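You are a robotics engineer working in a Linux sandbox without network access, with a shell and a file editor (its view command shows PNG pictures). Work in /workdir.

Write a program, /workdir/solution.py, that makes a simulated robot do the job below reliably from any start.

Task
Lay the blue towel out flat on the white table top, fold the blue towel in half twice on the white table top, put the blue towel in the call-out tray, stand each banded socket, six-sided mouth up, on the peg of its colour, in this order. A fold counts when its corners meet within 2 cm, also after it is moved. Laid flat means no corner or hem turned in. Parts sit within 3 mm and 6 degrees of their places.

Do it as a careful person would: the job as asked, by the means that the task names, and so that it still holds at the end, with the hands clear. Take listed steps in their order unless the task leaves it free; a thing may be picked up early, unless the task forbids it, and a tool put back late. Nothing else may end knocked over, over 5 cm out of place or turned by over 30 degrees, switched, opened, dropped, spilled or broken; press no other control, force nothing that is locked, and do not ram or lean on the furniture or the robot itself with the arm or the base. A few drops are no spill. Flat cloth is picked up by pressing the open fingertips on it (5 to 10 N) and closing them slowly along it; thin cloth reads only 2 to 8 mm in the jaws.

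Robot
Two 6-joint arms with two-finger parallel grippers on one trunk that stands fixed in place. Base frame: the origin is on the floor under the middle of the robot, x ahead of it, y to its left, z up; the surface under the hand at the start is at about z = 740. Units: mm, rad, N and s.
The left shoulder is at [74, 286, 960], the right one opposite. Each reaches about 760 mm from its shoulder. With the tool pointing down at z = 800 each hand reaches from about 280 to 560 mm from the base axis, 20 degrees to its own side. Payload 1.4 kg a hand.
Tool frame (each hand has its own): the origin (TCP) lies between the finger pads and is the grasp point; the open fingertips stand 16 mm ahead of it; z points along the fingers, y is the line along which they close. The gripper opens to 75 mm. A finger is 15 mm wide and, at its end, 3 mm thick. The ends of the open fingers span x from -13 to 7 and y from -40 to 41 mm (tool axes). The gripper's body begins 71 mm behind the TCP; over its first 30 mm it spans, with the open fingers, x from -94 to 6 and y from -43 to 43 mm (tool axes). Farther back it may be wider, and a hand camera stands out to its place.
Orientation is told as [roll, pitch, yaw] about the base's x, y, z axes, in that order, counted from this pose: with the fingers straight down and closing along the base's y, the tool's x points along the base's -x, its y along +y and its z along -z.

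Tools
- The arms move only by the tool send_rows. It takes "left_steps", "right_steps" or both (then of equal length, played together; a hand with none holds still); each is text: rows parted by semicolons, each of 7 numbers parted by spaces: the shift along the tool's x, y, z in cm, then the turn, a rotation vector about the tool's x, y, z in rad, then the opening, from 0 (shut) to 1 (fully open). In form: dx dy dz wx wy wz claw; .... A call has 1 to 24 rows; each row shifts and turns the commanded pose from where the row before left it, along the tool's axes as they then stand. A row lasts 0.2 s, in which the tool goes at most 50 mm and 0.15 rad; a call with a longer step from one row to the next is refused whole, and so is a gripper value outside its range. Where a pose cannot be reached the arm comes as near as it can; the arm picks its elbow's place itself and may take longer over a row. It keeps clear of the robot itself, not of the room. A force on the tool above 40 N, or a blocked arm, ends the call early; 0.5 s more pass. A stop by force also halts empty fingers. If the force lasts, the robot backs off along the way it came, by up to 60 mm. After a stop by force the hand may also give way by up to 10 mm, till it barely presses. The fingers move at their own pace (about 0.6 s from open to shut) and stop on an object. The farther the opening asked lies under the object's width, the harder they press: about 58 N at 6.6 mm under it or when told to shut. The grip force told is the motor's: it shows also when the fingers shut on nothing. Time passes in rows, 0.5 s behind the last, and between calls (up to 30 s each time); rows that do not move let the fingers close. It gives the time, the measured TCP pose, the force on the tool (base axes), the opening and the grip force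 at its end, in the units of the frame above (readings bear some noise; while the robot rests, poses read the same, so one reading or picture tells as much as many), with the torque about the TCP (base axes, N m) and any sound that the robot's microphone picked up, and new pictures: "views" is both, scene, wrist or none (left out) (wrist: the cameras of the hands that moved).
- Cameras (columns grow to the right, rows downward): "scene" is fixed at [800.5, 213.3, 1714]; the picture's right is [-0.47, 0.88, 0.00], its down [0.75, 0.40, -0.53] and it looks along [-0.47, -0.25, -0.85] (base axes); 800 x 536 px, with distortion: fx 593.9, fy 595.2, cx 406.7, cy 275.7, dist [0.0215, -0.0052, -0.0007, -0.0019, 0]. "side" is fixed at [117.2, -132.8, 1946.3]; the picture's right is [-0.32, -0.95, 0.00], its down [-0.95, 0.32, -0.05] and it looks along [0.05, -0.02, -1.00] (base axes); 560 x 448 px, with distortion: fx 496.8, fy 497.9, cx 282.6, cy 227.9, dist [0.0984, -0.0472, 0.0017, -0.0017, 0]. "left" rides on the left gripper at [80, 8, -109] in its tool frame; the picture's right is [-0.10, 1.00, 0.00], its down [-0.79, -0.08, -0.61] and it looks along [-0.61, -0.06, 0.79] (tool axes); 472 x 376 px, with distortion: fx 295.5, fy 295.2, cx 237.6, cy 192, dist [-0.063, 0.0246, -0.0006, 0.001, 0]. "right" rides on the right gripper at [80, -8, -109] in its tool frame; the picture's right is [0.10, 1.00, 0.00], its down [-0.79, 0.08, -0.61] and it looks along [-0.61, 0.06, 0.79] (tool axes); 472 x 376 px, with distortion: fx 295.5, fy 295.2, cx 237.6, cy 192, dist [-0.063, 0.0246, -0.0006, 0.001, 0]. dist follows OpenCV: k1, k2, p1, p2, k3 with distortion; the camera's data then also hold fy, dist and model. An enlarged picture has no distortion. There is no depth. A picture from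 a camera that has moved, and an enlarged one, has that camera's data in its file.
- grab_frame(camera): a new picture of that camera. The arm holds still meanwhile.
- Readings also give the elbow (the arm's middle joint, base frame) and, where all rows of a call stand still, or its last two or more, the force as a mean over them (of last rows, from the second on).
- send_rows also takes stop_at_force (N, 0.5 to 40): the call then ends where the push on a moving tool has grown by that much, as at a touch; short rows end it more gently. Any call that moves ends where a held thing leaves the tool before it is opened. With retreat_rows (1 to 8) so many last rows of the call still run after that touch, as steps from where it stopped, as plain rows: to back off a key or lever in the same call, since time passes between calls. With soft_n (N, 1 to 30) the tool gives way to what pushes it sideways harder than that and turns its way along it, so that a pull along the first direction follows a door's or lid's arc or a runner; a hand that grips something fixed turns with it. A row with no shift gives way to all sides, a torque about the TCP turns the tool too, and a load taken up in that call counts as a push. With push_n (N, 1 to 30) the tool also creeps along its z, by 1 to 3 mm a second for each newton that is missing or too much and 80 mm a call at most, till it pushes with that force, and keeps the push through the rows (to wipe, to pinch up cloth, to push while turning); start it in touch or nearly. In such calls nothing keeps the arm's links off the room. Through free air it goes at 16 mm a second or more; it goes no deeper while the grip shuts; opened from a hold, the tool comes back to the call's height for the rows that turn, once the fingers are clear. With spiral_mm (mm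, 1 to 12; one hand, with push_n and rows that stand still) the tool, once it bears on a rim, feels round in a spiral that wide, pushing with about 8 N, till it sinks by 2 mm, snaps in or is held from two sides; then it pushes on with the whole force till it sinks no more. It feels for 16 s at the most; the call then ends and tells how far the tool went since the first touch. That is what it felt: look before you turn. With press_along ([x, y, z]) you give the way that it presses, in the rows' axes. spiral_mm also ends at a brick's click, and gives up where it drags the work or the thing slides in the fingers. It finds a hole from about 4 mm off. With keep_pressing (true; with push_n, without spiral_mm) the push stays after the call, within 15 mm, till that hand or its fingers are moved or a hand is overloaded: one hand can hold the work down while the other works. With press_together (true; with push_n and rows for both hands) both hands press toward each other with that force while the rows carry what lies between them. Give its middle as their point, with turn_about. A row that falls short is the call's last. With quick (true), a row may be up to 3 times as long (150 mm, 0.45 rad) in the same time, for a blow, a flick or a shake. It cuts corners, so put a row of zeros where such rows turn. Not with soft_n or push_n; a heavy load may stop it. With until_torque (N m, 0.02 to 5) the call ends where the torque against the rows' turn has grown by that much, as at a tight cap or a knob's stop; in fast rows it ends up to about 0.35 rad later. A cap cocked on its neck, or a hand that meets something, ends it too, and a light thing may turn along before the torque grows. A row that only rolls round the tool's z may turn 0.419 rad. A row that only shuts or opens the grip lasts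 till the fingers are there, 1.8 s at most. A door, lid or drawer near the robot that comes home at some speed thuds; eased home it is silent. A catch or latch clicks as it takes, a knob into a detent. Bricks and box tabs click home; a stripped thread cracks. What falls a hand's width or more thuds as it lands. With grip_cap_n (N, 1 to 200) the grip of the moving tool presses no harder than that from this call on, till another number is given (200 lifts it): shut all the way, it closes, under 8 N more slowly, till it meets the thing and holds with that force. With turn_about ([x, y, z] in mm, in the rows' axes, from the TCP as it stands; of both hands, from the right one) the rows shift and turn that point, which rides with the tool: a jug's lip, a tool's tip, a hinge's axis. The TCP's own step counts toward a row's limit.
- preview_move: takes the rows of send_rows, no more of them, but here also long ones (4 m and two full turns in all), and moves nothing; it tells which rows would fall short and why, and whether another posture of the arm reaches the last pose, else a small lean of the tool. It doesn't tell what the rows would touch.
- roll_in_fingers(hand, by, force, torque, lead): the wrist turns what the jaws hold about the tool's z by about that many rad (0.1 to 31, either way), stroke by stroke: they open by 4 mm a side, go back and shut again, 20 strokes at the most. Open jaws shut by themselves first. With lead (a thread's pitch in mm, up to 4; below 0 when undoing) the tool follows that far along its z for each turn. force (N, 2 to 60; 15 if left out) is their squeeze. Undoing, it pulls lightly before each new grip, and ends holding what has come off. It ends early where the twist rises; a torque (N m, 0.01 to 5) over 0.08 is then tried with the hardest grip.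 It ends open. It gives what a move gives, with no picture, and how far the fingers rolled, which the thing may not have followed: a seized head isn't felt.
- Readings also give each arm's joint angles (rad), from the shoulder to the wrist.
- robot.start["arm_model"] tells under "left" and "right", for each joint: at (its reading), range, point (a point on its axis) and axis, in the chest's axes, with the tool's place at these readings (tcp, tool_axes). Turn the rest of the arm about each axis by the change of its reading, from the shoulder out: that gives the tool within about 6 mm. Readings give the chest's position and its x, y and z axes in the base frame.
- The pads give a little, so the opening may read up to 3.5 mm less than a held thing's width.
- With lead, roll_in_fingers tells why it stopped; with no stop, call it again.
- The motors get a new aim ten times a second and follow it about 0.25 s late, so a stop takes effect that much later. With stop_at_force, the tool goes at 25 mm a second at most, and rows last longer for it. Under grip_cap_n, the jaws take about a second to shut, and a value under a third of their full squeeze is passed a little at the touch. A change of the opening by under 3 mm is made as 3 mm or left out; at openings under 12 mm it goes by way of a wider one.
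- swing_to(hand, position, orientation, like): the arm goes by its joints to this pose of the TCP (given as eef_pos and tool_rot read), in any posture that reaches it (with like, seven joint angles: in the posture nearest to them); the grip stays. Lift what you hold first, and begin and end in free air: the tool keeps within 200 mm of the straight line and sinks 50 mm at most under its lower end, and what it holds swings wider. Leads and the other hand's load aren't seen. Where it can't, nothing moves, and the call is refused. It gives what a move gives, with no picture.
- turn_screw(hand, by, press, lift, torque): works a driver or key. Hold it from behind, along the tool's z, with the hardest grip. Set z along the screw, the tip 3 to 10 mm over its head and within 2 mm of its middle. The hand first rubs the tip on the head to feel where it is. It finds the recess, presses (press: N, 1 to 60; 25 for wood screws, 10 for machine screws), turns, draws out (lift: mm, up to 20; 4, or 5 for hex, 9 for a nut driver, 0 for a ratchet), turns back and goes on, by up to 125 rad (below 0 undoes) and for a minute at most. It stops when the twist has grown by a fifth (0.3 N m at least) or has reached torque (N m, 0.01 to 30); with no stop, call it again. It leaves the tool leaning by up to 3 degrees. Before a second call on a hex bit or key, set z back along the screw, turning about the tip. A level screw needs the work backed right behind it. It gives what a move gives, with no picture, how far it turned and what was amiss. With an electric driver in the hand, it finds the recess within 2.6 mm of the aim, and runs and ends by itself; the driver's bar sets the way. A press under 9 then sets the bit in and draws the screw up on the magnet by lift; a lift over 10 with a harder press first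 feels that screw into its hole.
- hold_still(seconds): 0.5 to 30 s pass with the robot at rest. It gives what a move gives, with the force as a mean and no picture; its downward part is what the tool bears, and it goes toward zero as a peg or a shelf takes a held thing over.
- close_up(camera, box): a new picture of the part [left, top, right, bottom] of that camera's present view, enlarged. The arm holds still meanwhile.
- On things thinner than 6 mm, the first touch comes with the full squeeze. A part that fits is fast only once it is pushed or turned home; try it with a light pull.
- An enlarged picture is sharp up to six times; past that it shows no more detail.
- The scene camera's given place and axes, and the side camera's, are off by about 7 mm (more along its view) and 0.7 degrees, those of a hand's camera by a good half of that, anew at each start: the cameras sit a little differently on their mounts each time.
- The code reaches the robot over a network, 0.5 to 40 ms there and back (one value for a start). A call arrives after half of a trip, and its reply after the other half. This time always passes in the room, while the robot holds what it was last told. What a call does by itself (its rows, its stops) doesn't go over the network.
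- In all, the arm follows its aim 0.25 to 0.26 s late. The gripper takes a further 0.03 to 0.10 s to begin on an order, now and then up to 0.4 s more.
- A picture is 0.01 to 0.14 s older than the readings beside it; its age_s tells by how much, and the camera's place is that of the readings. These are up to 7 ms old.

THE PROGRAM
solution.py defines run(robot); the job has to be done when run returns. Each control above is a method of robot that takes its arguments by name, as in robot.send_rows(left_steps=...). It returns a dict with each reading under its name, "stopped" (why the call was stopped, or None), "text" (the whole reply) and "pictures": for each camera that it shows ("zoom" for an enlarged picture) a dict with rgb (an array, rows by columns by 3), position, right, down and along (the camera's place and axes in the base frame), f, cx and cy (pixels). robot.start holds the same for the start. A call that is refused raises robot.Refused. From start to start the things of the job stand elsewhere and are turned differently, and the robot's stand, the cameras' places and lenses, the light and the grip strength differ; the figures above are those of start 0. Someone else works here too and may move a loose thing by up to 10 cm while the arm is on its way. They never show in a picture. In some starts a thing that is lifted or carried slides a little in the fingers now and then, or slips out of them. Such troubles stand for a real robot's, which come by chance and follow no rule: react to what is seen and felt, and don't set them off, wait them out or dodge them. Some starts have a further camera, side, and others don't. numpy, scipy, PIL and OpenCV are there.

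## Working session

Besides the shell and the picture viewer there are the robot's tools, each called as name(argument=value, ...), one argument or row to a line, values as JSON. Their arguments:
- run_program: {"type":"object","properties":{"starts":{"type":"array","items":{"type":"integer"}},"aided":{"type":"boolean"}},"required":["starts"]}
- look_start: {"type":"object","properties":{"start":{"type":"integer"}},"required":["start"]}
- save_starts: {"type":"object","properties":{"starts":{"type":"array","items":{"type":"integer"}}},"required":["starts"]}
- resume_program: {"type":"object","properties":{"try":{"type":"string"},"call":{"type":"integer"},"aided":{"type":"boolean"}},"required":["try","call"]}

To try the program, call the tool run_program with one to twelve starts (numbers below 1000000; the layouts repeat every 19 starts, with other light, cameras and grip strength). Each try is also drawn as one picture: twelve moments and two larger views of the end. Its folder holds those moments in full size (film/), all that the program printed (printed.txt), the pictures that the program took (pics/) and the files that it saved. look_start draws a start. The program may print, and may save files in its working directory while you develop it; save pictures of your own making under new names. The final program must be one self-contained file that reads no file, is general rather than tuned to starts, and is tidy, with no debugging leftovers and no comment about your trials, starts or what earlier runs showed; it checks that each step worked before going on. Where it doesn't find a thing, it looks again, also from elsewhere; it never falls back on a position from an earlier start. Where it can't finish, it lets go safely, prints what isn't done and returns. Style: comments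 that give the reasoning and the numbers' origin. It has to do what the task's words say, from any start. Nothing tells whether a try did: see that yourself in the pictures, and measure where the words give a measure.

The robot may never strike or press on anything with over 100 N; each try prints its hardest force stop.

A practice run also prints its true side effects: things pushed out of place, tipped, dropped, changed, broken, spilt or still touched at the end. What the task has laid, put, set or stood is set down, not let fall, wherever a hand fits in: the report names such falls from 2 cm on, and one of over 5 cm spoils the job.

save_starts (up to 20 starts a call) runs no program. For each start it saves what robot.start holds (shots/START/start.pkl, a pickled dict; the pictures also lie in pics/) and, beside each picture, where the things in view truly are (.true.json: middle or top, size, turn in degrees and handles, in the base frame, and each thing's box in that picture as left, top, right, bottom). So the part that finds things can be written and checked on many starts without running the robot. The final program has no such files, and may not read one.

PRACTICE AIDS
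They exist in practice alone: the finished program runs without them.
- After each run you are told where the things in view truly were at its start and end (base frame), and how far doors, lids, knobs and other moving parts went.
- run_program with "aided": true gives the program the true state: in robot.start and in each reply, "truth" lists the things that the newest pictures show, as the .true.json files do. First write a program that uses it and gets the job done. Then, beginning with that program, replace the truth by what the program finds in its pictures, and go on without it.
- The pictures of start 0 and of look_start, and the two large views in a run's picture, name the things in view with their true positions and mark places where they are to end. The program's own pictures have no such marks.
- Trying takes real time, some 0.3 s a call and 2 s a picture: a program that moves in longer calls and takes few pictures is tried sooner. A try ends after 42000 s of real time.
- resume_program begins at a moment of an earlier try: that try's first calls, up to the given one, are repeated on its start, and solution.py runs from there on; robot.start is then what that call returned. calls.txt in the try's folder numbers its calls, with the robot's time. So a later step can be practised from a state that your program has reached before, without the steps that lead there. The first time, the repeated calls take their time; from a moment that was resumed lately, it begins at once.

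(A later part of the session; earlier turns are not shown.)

View /workdir/tmp/a.png

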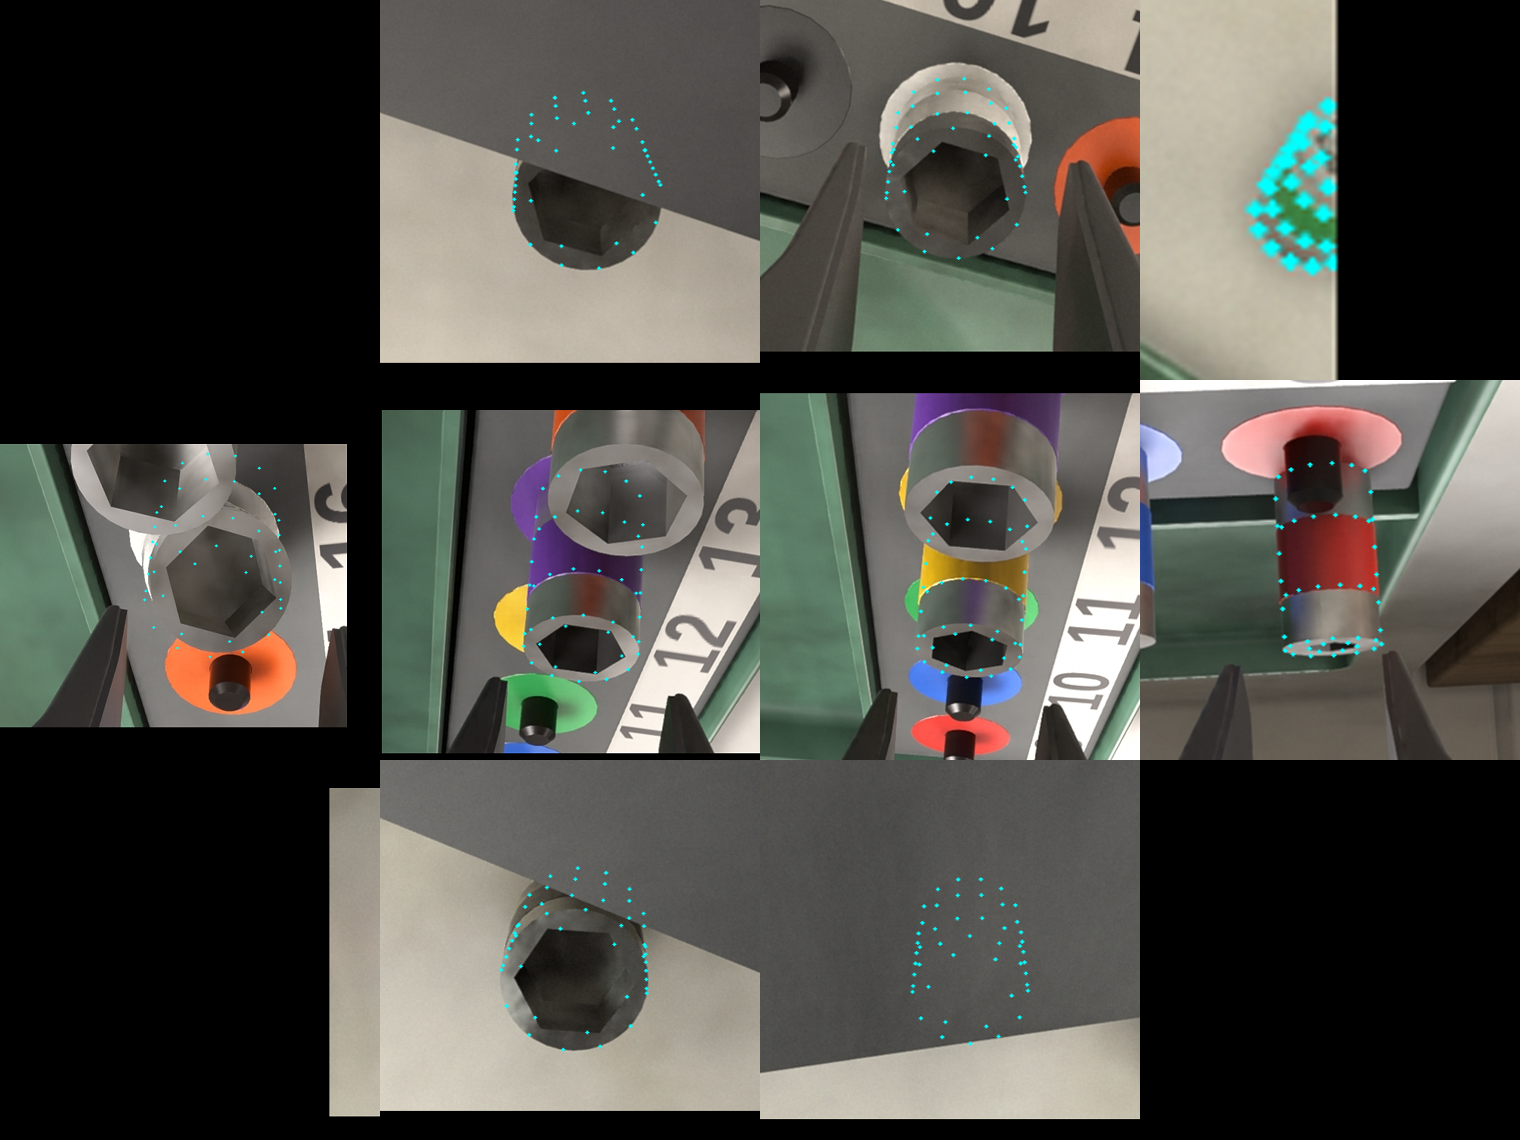

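```bash
cd /workdir && for r in 1 5 10 11 16 3; do awk -v r=$r '/^PLAN/{p=$2" "substr($3,3,1)" "$NF} /^held/{h=$2" "$3} /^rail/{q=$2" "$3} /would end/{w=$5} /^pressed/{print r,p,"held",h,"rail",q,"off",w,"pr",$2,($3=="{}"?"":"S")}' runs/060_start$r/log.txt | tr -d "')"; done | cut -c1-140; grep -h SLIP runs/060*/log.txt; cat runs/059*/log.txt runs/060*/log.txt | awk '/^PLAN/{c=$2} / g5[0-9]/{for(i=1;i<=NF;i++) if($i ~ /^o[0-9]/){s[c]+=substr($i,2);n[c]++}} END{for(c in s) printf "%s %.2f; ", c, s[c]/n[c]}'
```

```text
1 white r [0.2,-0.2] held 0.45 [0.9,0.4,-0.9] rail 0.74 [-3.6,-1.0,-0.6] off [0.4,0.2,1.6] pr [-0.9,0.5,-2.5] 
1 orange r [1.15,-0.0] held 0.49 [0.2,0.5,-0.2] rail 0.55 [-2.5,0.8,-0.9] off [-1.3,-2.0,4.3] pr [-1.5,-0.2,4.6] 
5 pink l [-0.96,0.6] held 0.38 [-0.1,-1.0,-0.6] rail 0.81 [-0.0,-1.7,1.4] off [0.7,-1.1,-0.2] pr [-1.6,-0.9,-3.5] 
5 black r [0.52,0.1] held 0.47 [-0.3,0.5,1.1] rail 0.36 [-0.7,1.0,-0.4] off [0.3,-0.5,0.2] pr [-0.5,1.0,-1.3] 
5 white r [0.55,0.2] held 0.42 [-0.4,0.7,0.8] rail 0.42 [-0.9,1.4,-0.1] off [-0.2,-1.6,2.3] pr [-2.4,-1.8,6.7] 
5 white r [0.55,0.2] held 0.42 [-0.4,0.7,0.8] rail 0.42 [-0.9,1.4,-0.1] off [-0.2,-1.6,2.3] pr [-4.1,0.1,5.9] S
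5 orange l [-0.64,0.7] held 0.46 [-0.2,-1.1,-3.1] rail 0.71 [0.0,0.2,-0.4] off [0.1,-0.4,1.7] pr [-0.5,-1.5,-3.9] 
5 purple r [0.89,0.5] held 0.36 [-1.9,0.8,4.4] rail 0.57 [-1.4,2.3,-0.3] off [-0.3,-2.7,2.8] pr [1.3,1.6,-4.8] 
5 yellow r [0.76,0.6] held 0.43 [-0.8,0.8,1.2] rail 0.54 [-2.5,2.7,-0.7] off [-1.3,-2.7,2.7] pr [1.5,1.8,-4.5] 
5 green l [-0.93,0.8] held 0.27 [-0.9,-1.0,1.7] rail 0.76 [0.2,-0.7,-1.0] off [0.5,0.4,0.6] pr [-0.8,-3.0,-3.3] 
5 blue l [-0.73,0.8] held 0.38 [-0.8,-1.1,2.2] rail 0.74 [0.2,-1.3,-1.4] off [0.4,1.1,0.7] pr [0.9,-1.7,-3.6] 
5 red l [-0.68,0.85] held 0.37 [2.6,-0.3,-1.8] rail 0.74 [1.1,-0.3,-1.9] off [6.2,-5.1,1.2] pr [7.1,-5.9,-3.0] 
10 pink l [0.17,0.7] held 0.30 [0.3,1.1,0.7] rail 0.74 [5.2,-0.1,1.0] off [4.1,1.3,-0.4] pr [3.1,-0.8,8.7] 
10 pink l [0.17,0.7] held 0.30 [0.3,1.1,0.7] rail 0.74 [5.2,-0.1,1.0] off [4.1,1.3,-0.4] pr [1.8,6.1,8.3] S
10 pink l [0.17,0.7] held 0.31 [0.4,1.6,-0.8] rail 0.62 [1.0,1.2,-2.7] off [4.6,-0.2,-2.7] pr [3.0,1.9,13.4] 
10 pink l [0.17,0.7] held 0.31 [0.4,1.6,-0.8] rail 0.62 [1.0,1.2,-2.7] off [4.6,-0.2,-2.7] pr [-7.0,-1.9,6.4] S
10 pink l [0.17,0.7] held 0.35 [-1.6,0.2,1.8] rail 0.74 [2.6,0.3,2.3] off [2.6,0.8,0.5] pr [4.4,1.1,7.0] 
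10 pink l [0.17,0.7] held 0.35 [-1.6,0.2,1.8] rail 0.74 [2.6,0.3,2.3] off [2.6,0.8,0.5] pr [3.8,7.5,7.0] S
10 white r [0.49,0.4] held 0.38 [-1.2,0.7,3.9] rail 0.70 [-4.1,-0.2,-1.3] off [-0.9,-1.9,3.8] pr [-0.9,-0.5,4.7] 
10 orange l [-0.56,0.6] held 0.41 [-1.7,2.7,-0.9] rail 0.68 [0.3,-3.2,1.8] off [-0.8,0.8,1.0] pr [1.5,0.4,-2.4] 
11 pink l [-1.4,-0.0] held 0.46 [-1.3,-0.2,0.4] rail 0.80 [3.5,-1.8,-0.5] off [0.4,0.8,2.7] pr [0.2,0.5,-2.7] 
11 black l [-1.13,-0.1] held 0.45 [-1.6,0.0,1.2] rail 0.56 [2.7,-0.7,0.4] off [0.4,-0.3,0.7] pr [0.3,1.8,-0.3] 
11 white l [1.24,-0.1] held 0.37 [-1.7,-0.2,0.4] rail 0.39 [0.7,-0.8,-0.3] off [0.1,-0.8,0.8] pr [0.8,0.2,-2.1] 
11 orange l [1.21,-0.0] held 0.40 [-1.4,-0.1,0.5] rail 0.47 [0.7,-0.1,-0.2] off [-0.2,-2.7,4.8] pr [0.7,2.4,-6.4] 
11 purple l [1.17,-0.0] held 0.36 [-1.6,-0.3,1.9] rail 0.57 [0.1,0.6,-0.5] off [0.3,-0.4,0.8] pr [0.0,-0.2,-0.7] 
11 yellow l [0.98,-0.0] held 0.53 [-1.2,-0.3,0.1] rail 0.71 [-0.4,1.0,-0.3] off [-0.3,-0.1,1.9] pr [0.7,0.8,-2.3] 
11 green l [1.07,-0.0] held 0.38 [-2.1,-0.6,2.2] rail 0.68 [-0.7,0.2,0.3] off [-1.0,-0.1,1.6] pr [0.7,2.3,-2.8] 
11 blue l [1.61,-0.5] held 0.29 [-4.5,-0.2,2.8] rail 0.58 [-1.5,0.9,2.3] off [0.8,-1.8,-0.0] pr [0.8,0.1,-2.0] 
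11 red l [1.54,-0.4] held 0.34 [-1.2,0.0,-0.4] rail 0.75 [-2.4,0.1,2.1] off [1.0,0.5,-1.4] pr [0.4,-1.3,-0.1] 
16 white l [-0.19,-0.2] held 0.52 [0.1,-0.1,0.4] rail 0.69 [-2.6,-1.3,0.6] off [0.0,-0.8,1.4] pr [0.1,-0.2,-2.9] 
16 orange l [-1.48,-0.3] held 0.46 [-0.0,-0.4,-0.7] rail 0.47 [-1.3,-0.4,0.6] off [-0.1,0.7,2.7] pr [1.2,1.1,3.4] 
16 yellow r [0.95,0.2] held 0.41 [-4.6,0.8,8.6] rail 0.71 [0.9,0.3,-0.7] off [-2.3,-4.0,7.9] pr [-0.8,-0.6,0.4] 
3 pink r [0.64,0.85] held 0.27 [-0.1,0.8,0.6] rail 0.60 [-1.1,0.6,0.8] off [-0.1,-1.7,0.9] pr [3.3,1.9,-2.9] 
3 black l [-1.71,0.7] held 0.38 [0.3,-0.3,0.3] rail 0.61 [4.1,-1.1,1.1] off [1.6,-1.8,0.9] pr [-2.0,-1.4,-2.8] 
3 white l [-1.5,0.6] held 0.41 [-0.4,-0.2,0.8] rail 0.65 [4.6,0.7,0.6] off [1.1,-1.3,0.7] pr [-1.9,-2.9,-3.6] 
3 orange l [-1.59,0.8] held 0.44 [0.3,-0.3,-3.0] rail 0.70 [5.5,0.5,1.3] off [2.0,0.9,1.8] pr [1.6,-5.4,5.5] 
3 orange r [0.84,0.5] held 0.40 [-1.9,0.9,0.5] rail 0.45 [2.0,-0.8,0.6] off [-5.6,-8.2,5.9] pr [0.6,-0.4,0.6] 
3 purple r [0.56,0.6] held 0.37 [-1.0,0.9,3.5] rail 0.56 [1.3,1.7,-0.1] off [-1.8,-2.1,2.4] pr [2.2,-0.2,-5.2] 
SLIP orange [310,-50,809]
SLIP purple [566,119,810]
orange 19.34; purple 18.11; red 15.92; yellow 16.82; white 21.91; pink 25.58; black 23.11; blue 16.01; green 16.03; 
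```

```bash
cd /workdir && wc -l src/*.py dev/debug.py && cat src/10_geometry.py src/20_view.py
```

```text
   150 src/10_geometry.py
    80 src/20_view.py
   246 src/30_rig.py
   268 src/40_rail.py
    78 src/45_table.py
   173 src/50_outline.py
   203 src/60_towel.py
   253 src/62_lay.py
   180 src/64_fold.py
   163 src/70_sight.py
   382 src/72_sockets.py
    61 src/80_job.py
    96 dev/debug.py
  2333 total
import cv2
import numpy as np
from scipy import ndimage
from scipy.optimize import least_squares, linear_sum_assignment
from scipy.spatial.transform import Rotation

HANDS = ('left', 'right')
UP = np.array([0.0, 0.0, 1.0])
TABLE_Z = 740.0  # given in the task


# ----------------------------------------------------------------------------------------------
# Geometry and the arms' kinematics
# ----------------------------------------------------------------------------------------------

def rot(v):
    """Rotation matrix of a rotation vector."""
    return cv2.Rodrigues(np.asarray(v, float))[0]


def rotvec(R):
    return Rotation.from_matrix(R).as_rotvec()


def unit(v):
    v = np.asarray(v, float)
    return v / max(np.linalg.norm(v), 1e-9)


def dist(a, b):
    """Distance on the table, heights left aside."""
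    return np.hypot(*np.moveaxis(np.asarray(a, float)[..., :2] - np.asarray(b, float)[..., :2], -1, 0))


def at_height(p, z):
    p = np.asarray(p, float)
    return np.concatenate([p[..., :2], np.broadcast_to(np.asarray(z, float)[..., None], p.shape[:-1] + (1,))], -1)


def heading(v):
    return np.arctan2(v[1], v[0])


def toward(angle):
    return np.array([np.cos(angle), np.sin(angle), 0.0])


def wrap(angle):
    return (angle + np.pi) % (2 * np.pi) - np.pi


FINGERS_DOWN = np.diag([-1.0, 1.0, -1.0])


def aim(yaw, lean=0.0):
    """Tool axes with the fingers leaning from straight down toward `yaw`; the jaws close level."""
    return rot([0, 0, yaw]) @ rot([0, -lean, 0]) @ FINGERS_DOWN


def trailing(R, forward, angle):
    """Tool axes tilted so that the fingers point back against the way that the hand goes."""
    return rot(np.cross(UP, forward) * angle) @ R


# Link lengths and joint ranges as robot.start["arm_model"] gives them. The joints are taken as
# base turn, shoulder, elbow, wrist pitch, wrist yaw and roll.
SHOULDER = {'left': np.array([60.0, 300.0, 960.0]), 'right': np.array([60.0, -300.0, 960.0])}
SHOULDER_OUT, UPPER_ARM, FOREARM, FOREARM_BEND, WRIST = 20.0, 264.0, 252.24, 0.2402, 74.0
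WRIST_TO_TCP = np.array([43.6, 0.0, 166.5])
# The elbow is kept 0.25 rad from straight, which costs 4 mm of reach: a stretched arm cannot tell forces.
JOINT_LOW = np.array([-2.58, -1.535, FOREARM_BEND + 0.25, -1.535, -1.535, -2.059])
JOINT_HIGH = np.array([2.58, 2.059, 3.054, 1.535, 1.535, 2.059])


def chain(hand, q):
    """Places of shoulder, elbow, wrist pitch, wrist yaw and TCP, and the tool's axes."""
    R = rot([0, 0, q[0]])
    points = [SHOULDER[hand] + R[:, 0] * SHOULDER_OUT]
    for length, pitch in ((UPPER_ARM, q[1]), (FOREARM, q[1] + q[2] - FOREARM_BEND), (WRIST, q[1] + q[2] + q[3])):
        points.append(points[-1] + length * (np.sin(pitch) * R[:, 0] + np.cos(pitch) * UP))
    R = R @ rot([0, q[1] + q[2] + q[3], 0]) @ rot([-q[4], 0, 0]) @ rot([0, 0, q[5]])
    return np.array(points + [points[-1] + R @ WRIST_TO_TCP]), R


def joints_for(hand, p, R):
    """Closed-form inverse of chain(), elbow up. Out of reach, the elbow comes out past its stop."""
    w = p - R @ WRIST_TO_TCP - SHOULDER[hand]
    turn = heading(w)
    out, side, z = toward(turn), toward(turn + np.pi / 2), R[:, 2]
    pitch = np.arctan2(z @ out, z[2]) % (2 * np.pi)
    r, h = w @ out - SHOULDER_OUT - WRIST * np.sin(pitch), w[2] - WRIST * np.cos(pitch)
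    c = (r * r + h * h - UPPER_ARM ** 2 - FOREARM ** 2) / (2 * UPPER_ARM * FOREARM)
    bend = np.arccos(max(c, -1.0)) if c <= 1 else 1 - c
    shoulder = np.arctan2(r, h) - np.arctan2(FOREARM * np.sin(bend), UPPER_ARM + FOREARM * np.cos(bend))
    x0 = out * np.cos(pitch) - UP * np.sin(pitch)
    return np.array([turn, shoulder, bend + FOREARM_BEND, pitch - shoulder - bend - FOREARM_BEND,
                     np.arcsin(np.clip(z @ side, -1, 1)), np.arctan2(R[:, 0] @ np.cross(z, x0), R[:, 0] @ x0)])


class Arm:
    """Converts between what the motors read and where the hand truly is.

    The task says that the two differ by millimetres and 2 to 6 degrees. That is modelled by a zero
    error of each joint, sag of the three pitch joints in step with the hand's lever about them,
    a shift of the whole arm and an error of the camera's mount. `error` holds these 18 numbers.
    """
    SPREAD = np.r_[0.02, 0.02, 0.02, 0.05, 0.05, 0.05,  # joint zeros, rad
                   0.02, 0.02, 0.02,                    # sag, rad per metre of lever
                   2.0, 2.0, 2.0,                       # shift, mm
                   3.0, 3.0, 4.0, 0.006, 0.006, 0.006]  # mount: "a good half" of 7 mm and 0.7 degrees
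    USUAL = np.r_[np.zeros(6), 0.02, 0.02, 0.02, np.zeros(9)]

    def __init__(self, hand, start):
        self.hand = hand
        self.error = self.USUAL.copy()
        p, R = self.read(start)
        view = View(start['pictures'][hand])
        self.mount = R.T @ (view.p - p), R.T @ view.R

    def read(self, reply):
        return (np.array(reply[self.hand + '_eef_pos'], float),
                Rotation.from_euler('xyz', reply[self.hand + '_tool_rot']).as_matrix() @ FINGERS_DOWN)

    def joint_error(self, q, error):
        points, _ = chain(self.hand, q)
        levers = (points[4] - points[:3]) @ toward(q[0]) / 1000
        return error[:6] + np.r_[0, error[6:9] * levers, 0, 0]

    def true_pose(self, q, error=None):
        error = self.error if error is None else error
        points, R = chain(self.hand, q + self.joint_error(q, error))
        return points[4] + error[9:12], R

    def motor_joints(self, p, R):
        q = joints_for(self.hand, p - self.error[9:12], R)
        return q - self.joint_error(q - self.error[:6], self.error)

    def room(self, p, R):
        """How far (rad) the nearest joint stays from its stop; below zero the pose is out of reach."""
        q = self.motor_joints(p, R)
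        return min((q - JOINT_LOW).min(), (JOINT_HIGH - q).min())

    def camera_in_tool(self, error=None):
        error = self.error if error is None else error
        return self.mount[0] + error[12:15], rot(error[15:18]) @ self.mount[1]

    def camera_pose(self, q, error=None):
        p, R = self.true_pose(q, error)
        place, axes = self.camera_in_tool(error)
        return p + R @ place, R @ axes


# ----------------------------------------------------------------------------------------------
# Pictures
# ----------------------------------------------------------------------------------------------

class View:
    """A picture with its lens and its camera's pose (the reported one, unless another is given)."""

    def __init__(self, picture, p=None, R=None):
        self.picture = picture
        self.rgb = picture['rgb']
        self.size = np.array(self.rgb.shape[1::-1])
        self.focal = np.array([picture['f'], picture.get('fy', picture['f'])])
        self.centre = np.array([picture['cx'], picture['cy']])
        self.lens = np.asarray(picture.get('dist', np.zeros(5)), float)
        if R is None:
            p = np.array(picture['position'], float)
            R = Rotation.from_matrix(np.stack([picture[k] for k in ('right', 'down', 'along')], 1)).as_matrix()
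        self.p, self.R = p, R

    def moved(self, step, about):
        """The same picture as if taken from a pose shifted by step[:3] and turned by step[3:]."""
        Q = rot(step[3:])
        return View(self.picture, about + Q @ (self.p - about) + step[:3], Q @ self.R)

    def pixels(self, points):
        d = (np.asarray(points, float) - self.p) @ self.R
        z = np.maximum(d[..., 2], 1.0)
        x, y = d[..., 0] / z, d[..., 1] / z
        if self.lens.any():
            k1, k2, p1, p2, _ = self.lens
            r2 = np.minimum(x * x + y * y, 1.5)  # the polynomial folds back far outside the picture
            k = 1 + k1 * r2 + k2 * r2 * r2
            x, y = x * k + 2 * p1 * x * y + p2 * (r2 + 2 * x * x), y * k + p1 * (r2 + 2 * y * y) + 2 * p2 * x * y
        return np.stack([x, y], -1) * self.focal + self.centre

    def shows(self, points, border=0):
        uv = self.pixels(points)
        return ((uv >= border) & (uv <= self.size - 1 - border)).all(-1)

    def rays(self, pixels):
        xy = (np.asarray(pixels, float) - self.centre) / self.focal
        if self.lens.any():
            xy = cv2.undistortPoints(xy.reshape(-1, 1, 2), np.eye(3), self.lens).reshape(xy.shape)
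        return np.concatenate([xy, np.ones_like(xy[..., :1])], -1) @ self.R.T

    def on_level(self, pixels, z):
        """Where the pixels' rays meet the level plane at height z."""
        d = self.rays(pixels)
        return self.p + d * ((z - self.p[2]) / np.minimum(d[..., 2], -1e-3))[..., None]

    def sample(self, points, image=None):
        """The image's values (colours, unless another image is given) at points; NaN outside."""
        uv = self.pixels(points).astype(np.float32)
        count = uv.size // 2
        grid = np.pad(uv.reshape(-1, 2), ((0, 1000 - count % 1000), (0, 0))).reshape(-1, 1000, 2)  # remap wants a picture's shape
        image = np.asarray(self.rgb if image is None else image, np.float32)
        out = cv2.remap(image, grid, None, cv2.INTER_LINEAR, borderValue=(np.nan,) * 4)
        return out.reshape((-1,) + image.shape[2:])[:count].reshape(uv.shape[:-1] + image.shape[2:])


class Plan:
    """A square grid on a level plane, for pictures resampled as seen from straight above."""

    def __init__(self, centre, half, cell):
        self.cell = cell
        self.count = int(2 * half / cell) + 1
        self.origin = np.asarray(centre, float) - [half, half, 0]

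    def points(self):
        steps = np.arange(self.count) * self.cell
        x, y = np.meshgrid(steps, steps)
        return self.origin + np.stack([x, y, np.zeros_like(x)], -1)

    def place(self, cells):
        return at_height(np.asarray(cells, float) * self.cell + self.origin[:2], self.origin[2])

    def cells(self, points):
        return (np.asarray(points, float)[..., :2] - self.origin[:2]) / self.cell
```

```bash
cd /workdir && cat src/30_rig.py
```

```text
# ----------------------------------------------------------------------------------------------
# Moving and looking, in the true frame
# ----------------------------------------------------------------------------------------------

class GiveUp(Exception):
    """The job cannot be carried on; the text says why."""


FULL_OPENING = 75.0
FINGER_END = np.array([-3.0, 0.0, 16.0])  # middle of the fingers' ends in the tool frame (task)
FINGER_APEX = np.array([[6.0, -39.3, 16.0], [6.0, 39.3, 16.0]])  # the open fingers' corners nearest the camera
ROWS_PER_CALL = 24
ROW_TURN = 0.12  # rad a row, under the 0.15 allowed
CHEST = np.array([[-130.0, -430.0, 780.0], [150.0, 430.0, 850.0]])  # the block that bears the arms, from pictures
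# Points on the gripper's body (task), on the wrist behind it and on the camera's case, in the tool frame.
HAND_HULL = np.array([(x, y, z) for xs, ys, zs in (((-94, -37, 20), (-45, 0, 45), (-71, -101)), ((-85, 0), (-40, 40), (-140, -200)),
                                                   ((66, 97), (-24, 24), (-95, -125))) for x in xs for y in ys for z in zs], float)


def chest_gap(points):
    return np.linalg.norm(np.maximum(np.maximum(CHEST[0] - points, points - CHEST[1]), 0), axis=-1)


def yaw_of(R):
    return heading(np.cross(R[:, 1], UP))


def hull(tip, R):
    return tip + (HAND_HULL - FINGER_END) @ R.T


class Rig:
    """The robot with calibrated poses. A hand's pose is (place of the fingers' end, tool axes)."""

    def __init__(self, robot):
        self.robot = robot
        self.reply = robot.start
        self.arms = {hand: Arm(hand, robot.start) for hand in HANDS}
        self.fixed = {name: View(picture) for name, picture in robot.start['pictures'].items() if name not in HANDS}
        self.lenses = {name: View(picture) for name, picture in robot.start['pictures'].items()}
        self.jaws = {hand: FULL_OPENING for hand in HANDS}
        self.ground = lambda points: TABLE_Z  # height of what stands under the points, once that is known

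    def call(self, control, **arguments):
        reply = getattr(self.robot, control)(**arguments)
        if 'left_eef_pos' in reply:
            self.reply = reply
        return reply

    def joints(self, hand):
        return joints_for(hand, *self.arms[hand].read(self.reply))

    def pose(self, hand):
        p, R = self.arms[hand].true_pose(self.joints(hand))
        return p + R @ FINGER_END, R

    def tip(self, hand):
        return self.pose(hand)[0]

    def axes(self, hand):
        return self.pose(hand)[1]

    def opening(self, hand):
        return self.reply[hand + '_opening']

    def joints_at(self, hand, tip, R):
        return self.arms[hand].motor_joints(tip - R @ FINGER_END, R)

    def room(self, hand, tip, R):
        """How freely the hand takes the pose: rad to a joint's stop, with 100 mm to chest or table counted as 1."""
        points = hull(tip, R)
        mast = dist(tip - 257 * R[:, 2], [0, 0]) - 130  # the wrist must stay off the post between the shoulders
        shoulder = dist(points[points[:, 2] < 1050], SHOULDER[hand]).min(initial=200) - 75  # and the hand off its arm's foot
        gap = min(chest_gap(np.vstack([points, tip])).min() - 5, (points[:, 2] - self.ground(points)).min(), mast, shoulder)
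        return min(self.arms[hand].room(tip - R @ FINGER_END, R), gap / 100)

    def body(self, hand, tip, R):
        """Points all along the arm and round the hand."""
        points, _ = chain(hand, self.joints_at(hand, tip, R))
        return np.vstack([np.linspace(a, b, 5) for a, b in zip(points, points[1:])] + [hull(tip, R)])

    def arm_gap(self, poses):
        """Between the two arms. Under some 45 mm the robot holds them back, and does not tell."""
        left, right = (self.body(hand, *(poses.get(hand) or self.pose(hand))) for hand in HANDS)
        return np.linalg.norm(left[:, None] - right, axis=-1).min()

    def leg(self, hand, begin, end, count):
        """Motor joints along a straight line, or along an even joint move if the line leaves the reach."""
        (p0, R0), (p1, R1) = begin, end
        parts = np.arange(1, count + 1) / count
        turn = rotvec(R0.T @ R1)
        line = np.array([self.joints_at(hand, p0 + s * (p1 - p0), R0 @ rot(s * turn)) for s in parts])
        first = self.joints_at(hand, p0, R0)
        jumps = np.abs(np.diff(np.vstack([first, line]), axis=0)).max()
        if (line > JOINT_LOW).all() and (line < JOINT_HIGH).all() and jumps < 0.5:
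            return line
        return first + parts[:, None] * (np.clip(line[-1], JOINT_LOW + 0.02, JOINT_HIGH - 0.02) - first)

    def move(self, paths, speed=200.0, rest=0, **options):
        """Leads the hands through their poses together, at `speed` mm a second at most.

        Each move starts from the measured pose, so what the soft joints fell short of before is
        made good. Returns the last reply; its "stopped" tells if the move ended early.
        """
        paths = {hand: [self.pose(hand)] + [self.within_reach(hand, *pose, margin=0.0) for pose in path] for hand, path in paths.items()}
        poses = {hand: [self.arms[hand].read(self.reply)] for hand in paths}
        scale = 3 if options.get('quick') else 1
        for k in range(1, max(map(len, paths.values()))):
            ends = {hand: (path[min(k - 1, len(path) - 1)], path[min(k, len(path) - 1)]) for hand, path in paths.items()}
            count, over = 1, max(max(np.linalg.norm(b[0] - a[0]) / (0.2 * speed),
                                     np.linalg.norm(rotvec(a[1].T @ b[1])) / ROW_TURN / scale) for a, b in ends.values())
            while True:
                count = max(1, int(np.ceil(count * over)))
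                legs = {hand: [(points[4], R) for points, R in (chain(hand, q) for q in self.leg(hand, *ends[hand], count))]
                        for hand in paths}
                over = max(max(np.linalg.norm(b[0] - a[0]) / 49, np.linalg.norm(rotvec(a[1].T @ b[1])) / 0.147) / scale
                           for hand in paths for a, b in zip(poses[hand][-1:] + legs[hand], legs[hand]))
                if over <= 1:
                    break
            for hand in paths:
                poses[hand] += legs[hand]
        rows = {hand: [np.r_[a[1].T @ (b[0] - a[0]) / 10, rotvec(a[1].T @ b[1]), self.jaws[hand] / FULL_OPENING]
                       for a, b in zip(chain_, chain_[1:] + chain_[-1:] * rest)] for hand, chain_ in poses.items()}
        return self.send(rows, **options)

    def send(self, rows, **options):
        count = len(next(iter(rows.values())))
        for first in range(0, count, ROWS_PER_CALL):
            steps = {hand + '_steps': ';'.join(' '.join('%.5f' % v for v in row) for row in part[first:first + ROWS_PER_CALL])
                     for hand, part in rows.items()}
            reply = self.call('send_rows', **steps, **options)
            if reply['stopped']:
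                break
        return reply

    def go(self, hand, tip, R=None, **options):
        return self.move({hand: [(np.asarray(tip, float), self.axes(hand) if R is None else R)]}, **options)

    def shift(self, hands, by, **options):
        hands = [hands] if isinstance(hands, str) else hands
        return self.move({hand: [(self.tip(hand) + by, self.axes(hand))] for hand in hands}, **options)

    def set_jaws(self, hands, openings, **options):
        """One row for each opening (mm) while the hands stand still."""
        hands = [hands] if isinstance(hands, str) else hands
        self.jaws.update({hand: openings[-1] for hand in hands})
        return self.send({hand: [np.r_[np.zeros(6), o / FULL_OPENING] for o in openings] for hand in hands}, **options)

    def camera_pose(self, name):
        if name in HANDS:
            return self.arms[name].camera_pose(self.joints(name))
        return self.fixed[name].p, self.fixed[name].R

    def look(self, name):
        picture = self.call('grab_frame', camera=name)['pictures'][name]
        return View(picture, *self.camera_pose(name))

    def outlook(self, name):
        """The camera's present pose and lens, without taking a picture."""
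        return View(self.lenses[name].picture, *self.camera_pose(name))

    def look_at(self, name, points):
        """An enlarged picture that just holds the points, as far as the camera covers them."""
        whole = self.outlook(name)
        uv = np.clip(whole.pixels(points).reshape(-1, 2), 0, whole.size)
        share = np.clip((np.ptp(uv, axis=0) / whole.size).max(), 1 / 6, 1)  # sharp up to six times (task)
        half = share * whole.size / 2
        middle = np.clip((uv.min(0) + uv.max(0)) / 2, half, whole.size - half)
        box = [int(v) for v in np.r_[middle - half, middle + half]]
        picture = self.call('close_up', camera=name, box=box)['pictures']['zoom']
        return View(picture, *self.camera_pose(name))

    def parked(self, hand):
        """Swung out to its own side, a hand hides nothing of the table from the fixed cameras."""
        yaw = 1.6 if hand == 'left' else -1.6
        return at_height(SHOULDER[hand] + 260 * toward(yaw), 950), aim(yaw)

    def park(self, hands=HANDS):
        """Parks the hands together, and one by one if they stop each other."""
        for group in [hands] + [[hand] for hand in hands] * 2:
            away = [hand for hand in group if np.linalg.norm(self.tip(hand) - self.parked(hand)[0]) > 30]
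            if away:
                self.jaws.update({hand: FULL_OPENING for hand in away})
                self.move({hand: self.way_to(hand, *self.parked(hand)) for hand in away}, speed=240)

    def way_to(self, hand, tip, R, over=TABLE_Z + 130):
        """Poses that rise, travel and sink. The default height clears even the crumpled towel.

        The travel keeps on an arc round the shoulder, as a straight line could cut the chest.
        """
        now, R0 = self.pose(hand)
        way = []
        if now[2] < over - 15:
            way.append(self.within_reach(hand, at_height(now, over), R0))
        a, b = now - SHOULDER[hand], tip - SHOULDER[hand]
        if abs(wrap(heading(b) - heading(a))) > 0.9:
            q = (self.joints_at(hand, *(way[-1] if way else (now, R0)))
                 + self.joints_at(hand, *self.within_reach(hand, at_height(tip, max(over, tip[2])), R))) / 2
            p, middle = self.arms[hand].true_pose(q)
            p = p + middle @ FINGER_END
            way.append(self.within_reach(hand, at_height(p, max(p[2], over)), middle))
        if tip[2] < over - 15:
            way.append(self.within_reach(hand, at_height(tip, over), R))
        return way + [(tip, R)]

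    def within_reach(self, hand, tip, R, margin=0.08):
        """The pose itself, or one with the fingers leaning outward, then raised, then drawn in, as little as needed."""
        outward = unit(at_height(tip - SHOULDER[hand], 0))
        for short in (0, 25, 50, 100):
            for rise in range(0, 100, 12):
                for lean in np.arange(0, 1.5, 0.05):
                    pose = tip + rise * UP - short * outward, rot(np.cross(outward, UP) * lean) @ R
                    if self.room(hand, *pose) > margin:
                        return pose
        return tip, R

    def reached(self, hand, tip):
        return np.linalg.norm(self.tip(hand) - tip) < 15  # the soft joints rest up to a centimetre off (task)

    def clear_of_fingers(self, hand, view, points):
        """Which points the hand's camera sees past its open fingers."""
        place, axes = self.arms[hand].camera_in_tool()
        sight = (points - view.p) @ view.R @ axes.T
        # Where the sight lines pass the fingers' face that is turned to the camera.
        _, y, z = np.moveaxis(place + sight * ((FINGER_APEX[0, 0] - place[0]) / np.minimum(sight[..., :1], -1e-3)), -1, 0)
        return view.shows(points) & ((z > 24) | ((np.abs(y) < 32) & (z > -30)))

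    def carry_poses(self, hand, points, yaw):
        """Poses through the points with one yaw, as near to the wanted one as the arm allows."""
        best = (np.inf, None)
        for turn in sorted(np.arange(-3.0, 3.1, 0.2), key=abs):
            poses = [self.within_reach(hand, point, aim(yaw + turn)) for point in points]
            miss = max(np.linalg.norm(pose[0] - point) + 1000 * (self.room(hand, *pose) < 0.05) for pose, point in zip(poses, points))
            best = min(best, (miss + 25 * abs(turn), poses), key=lambda choice: choice[0])
            if best[0] <= 25 * abs(turn) + 5:
                break
        return best[1]

    def least_lean(self, hand, points, yaw):
        """The least lean with which level jaws reach all the points, or None."""
        for lean in list(np.arange(0, 0.85, 0.05)) + [-0.1, -0.2, -0.3]:
            if all(self.room(hand, point, aim(yaw, lean)) > 0.06 for point in points):
                return lean
        return None
```

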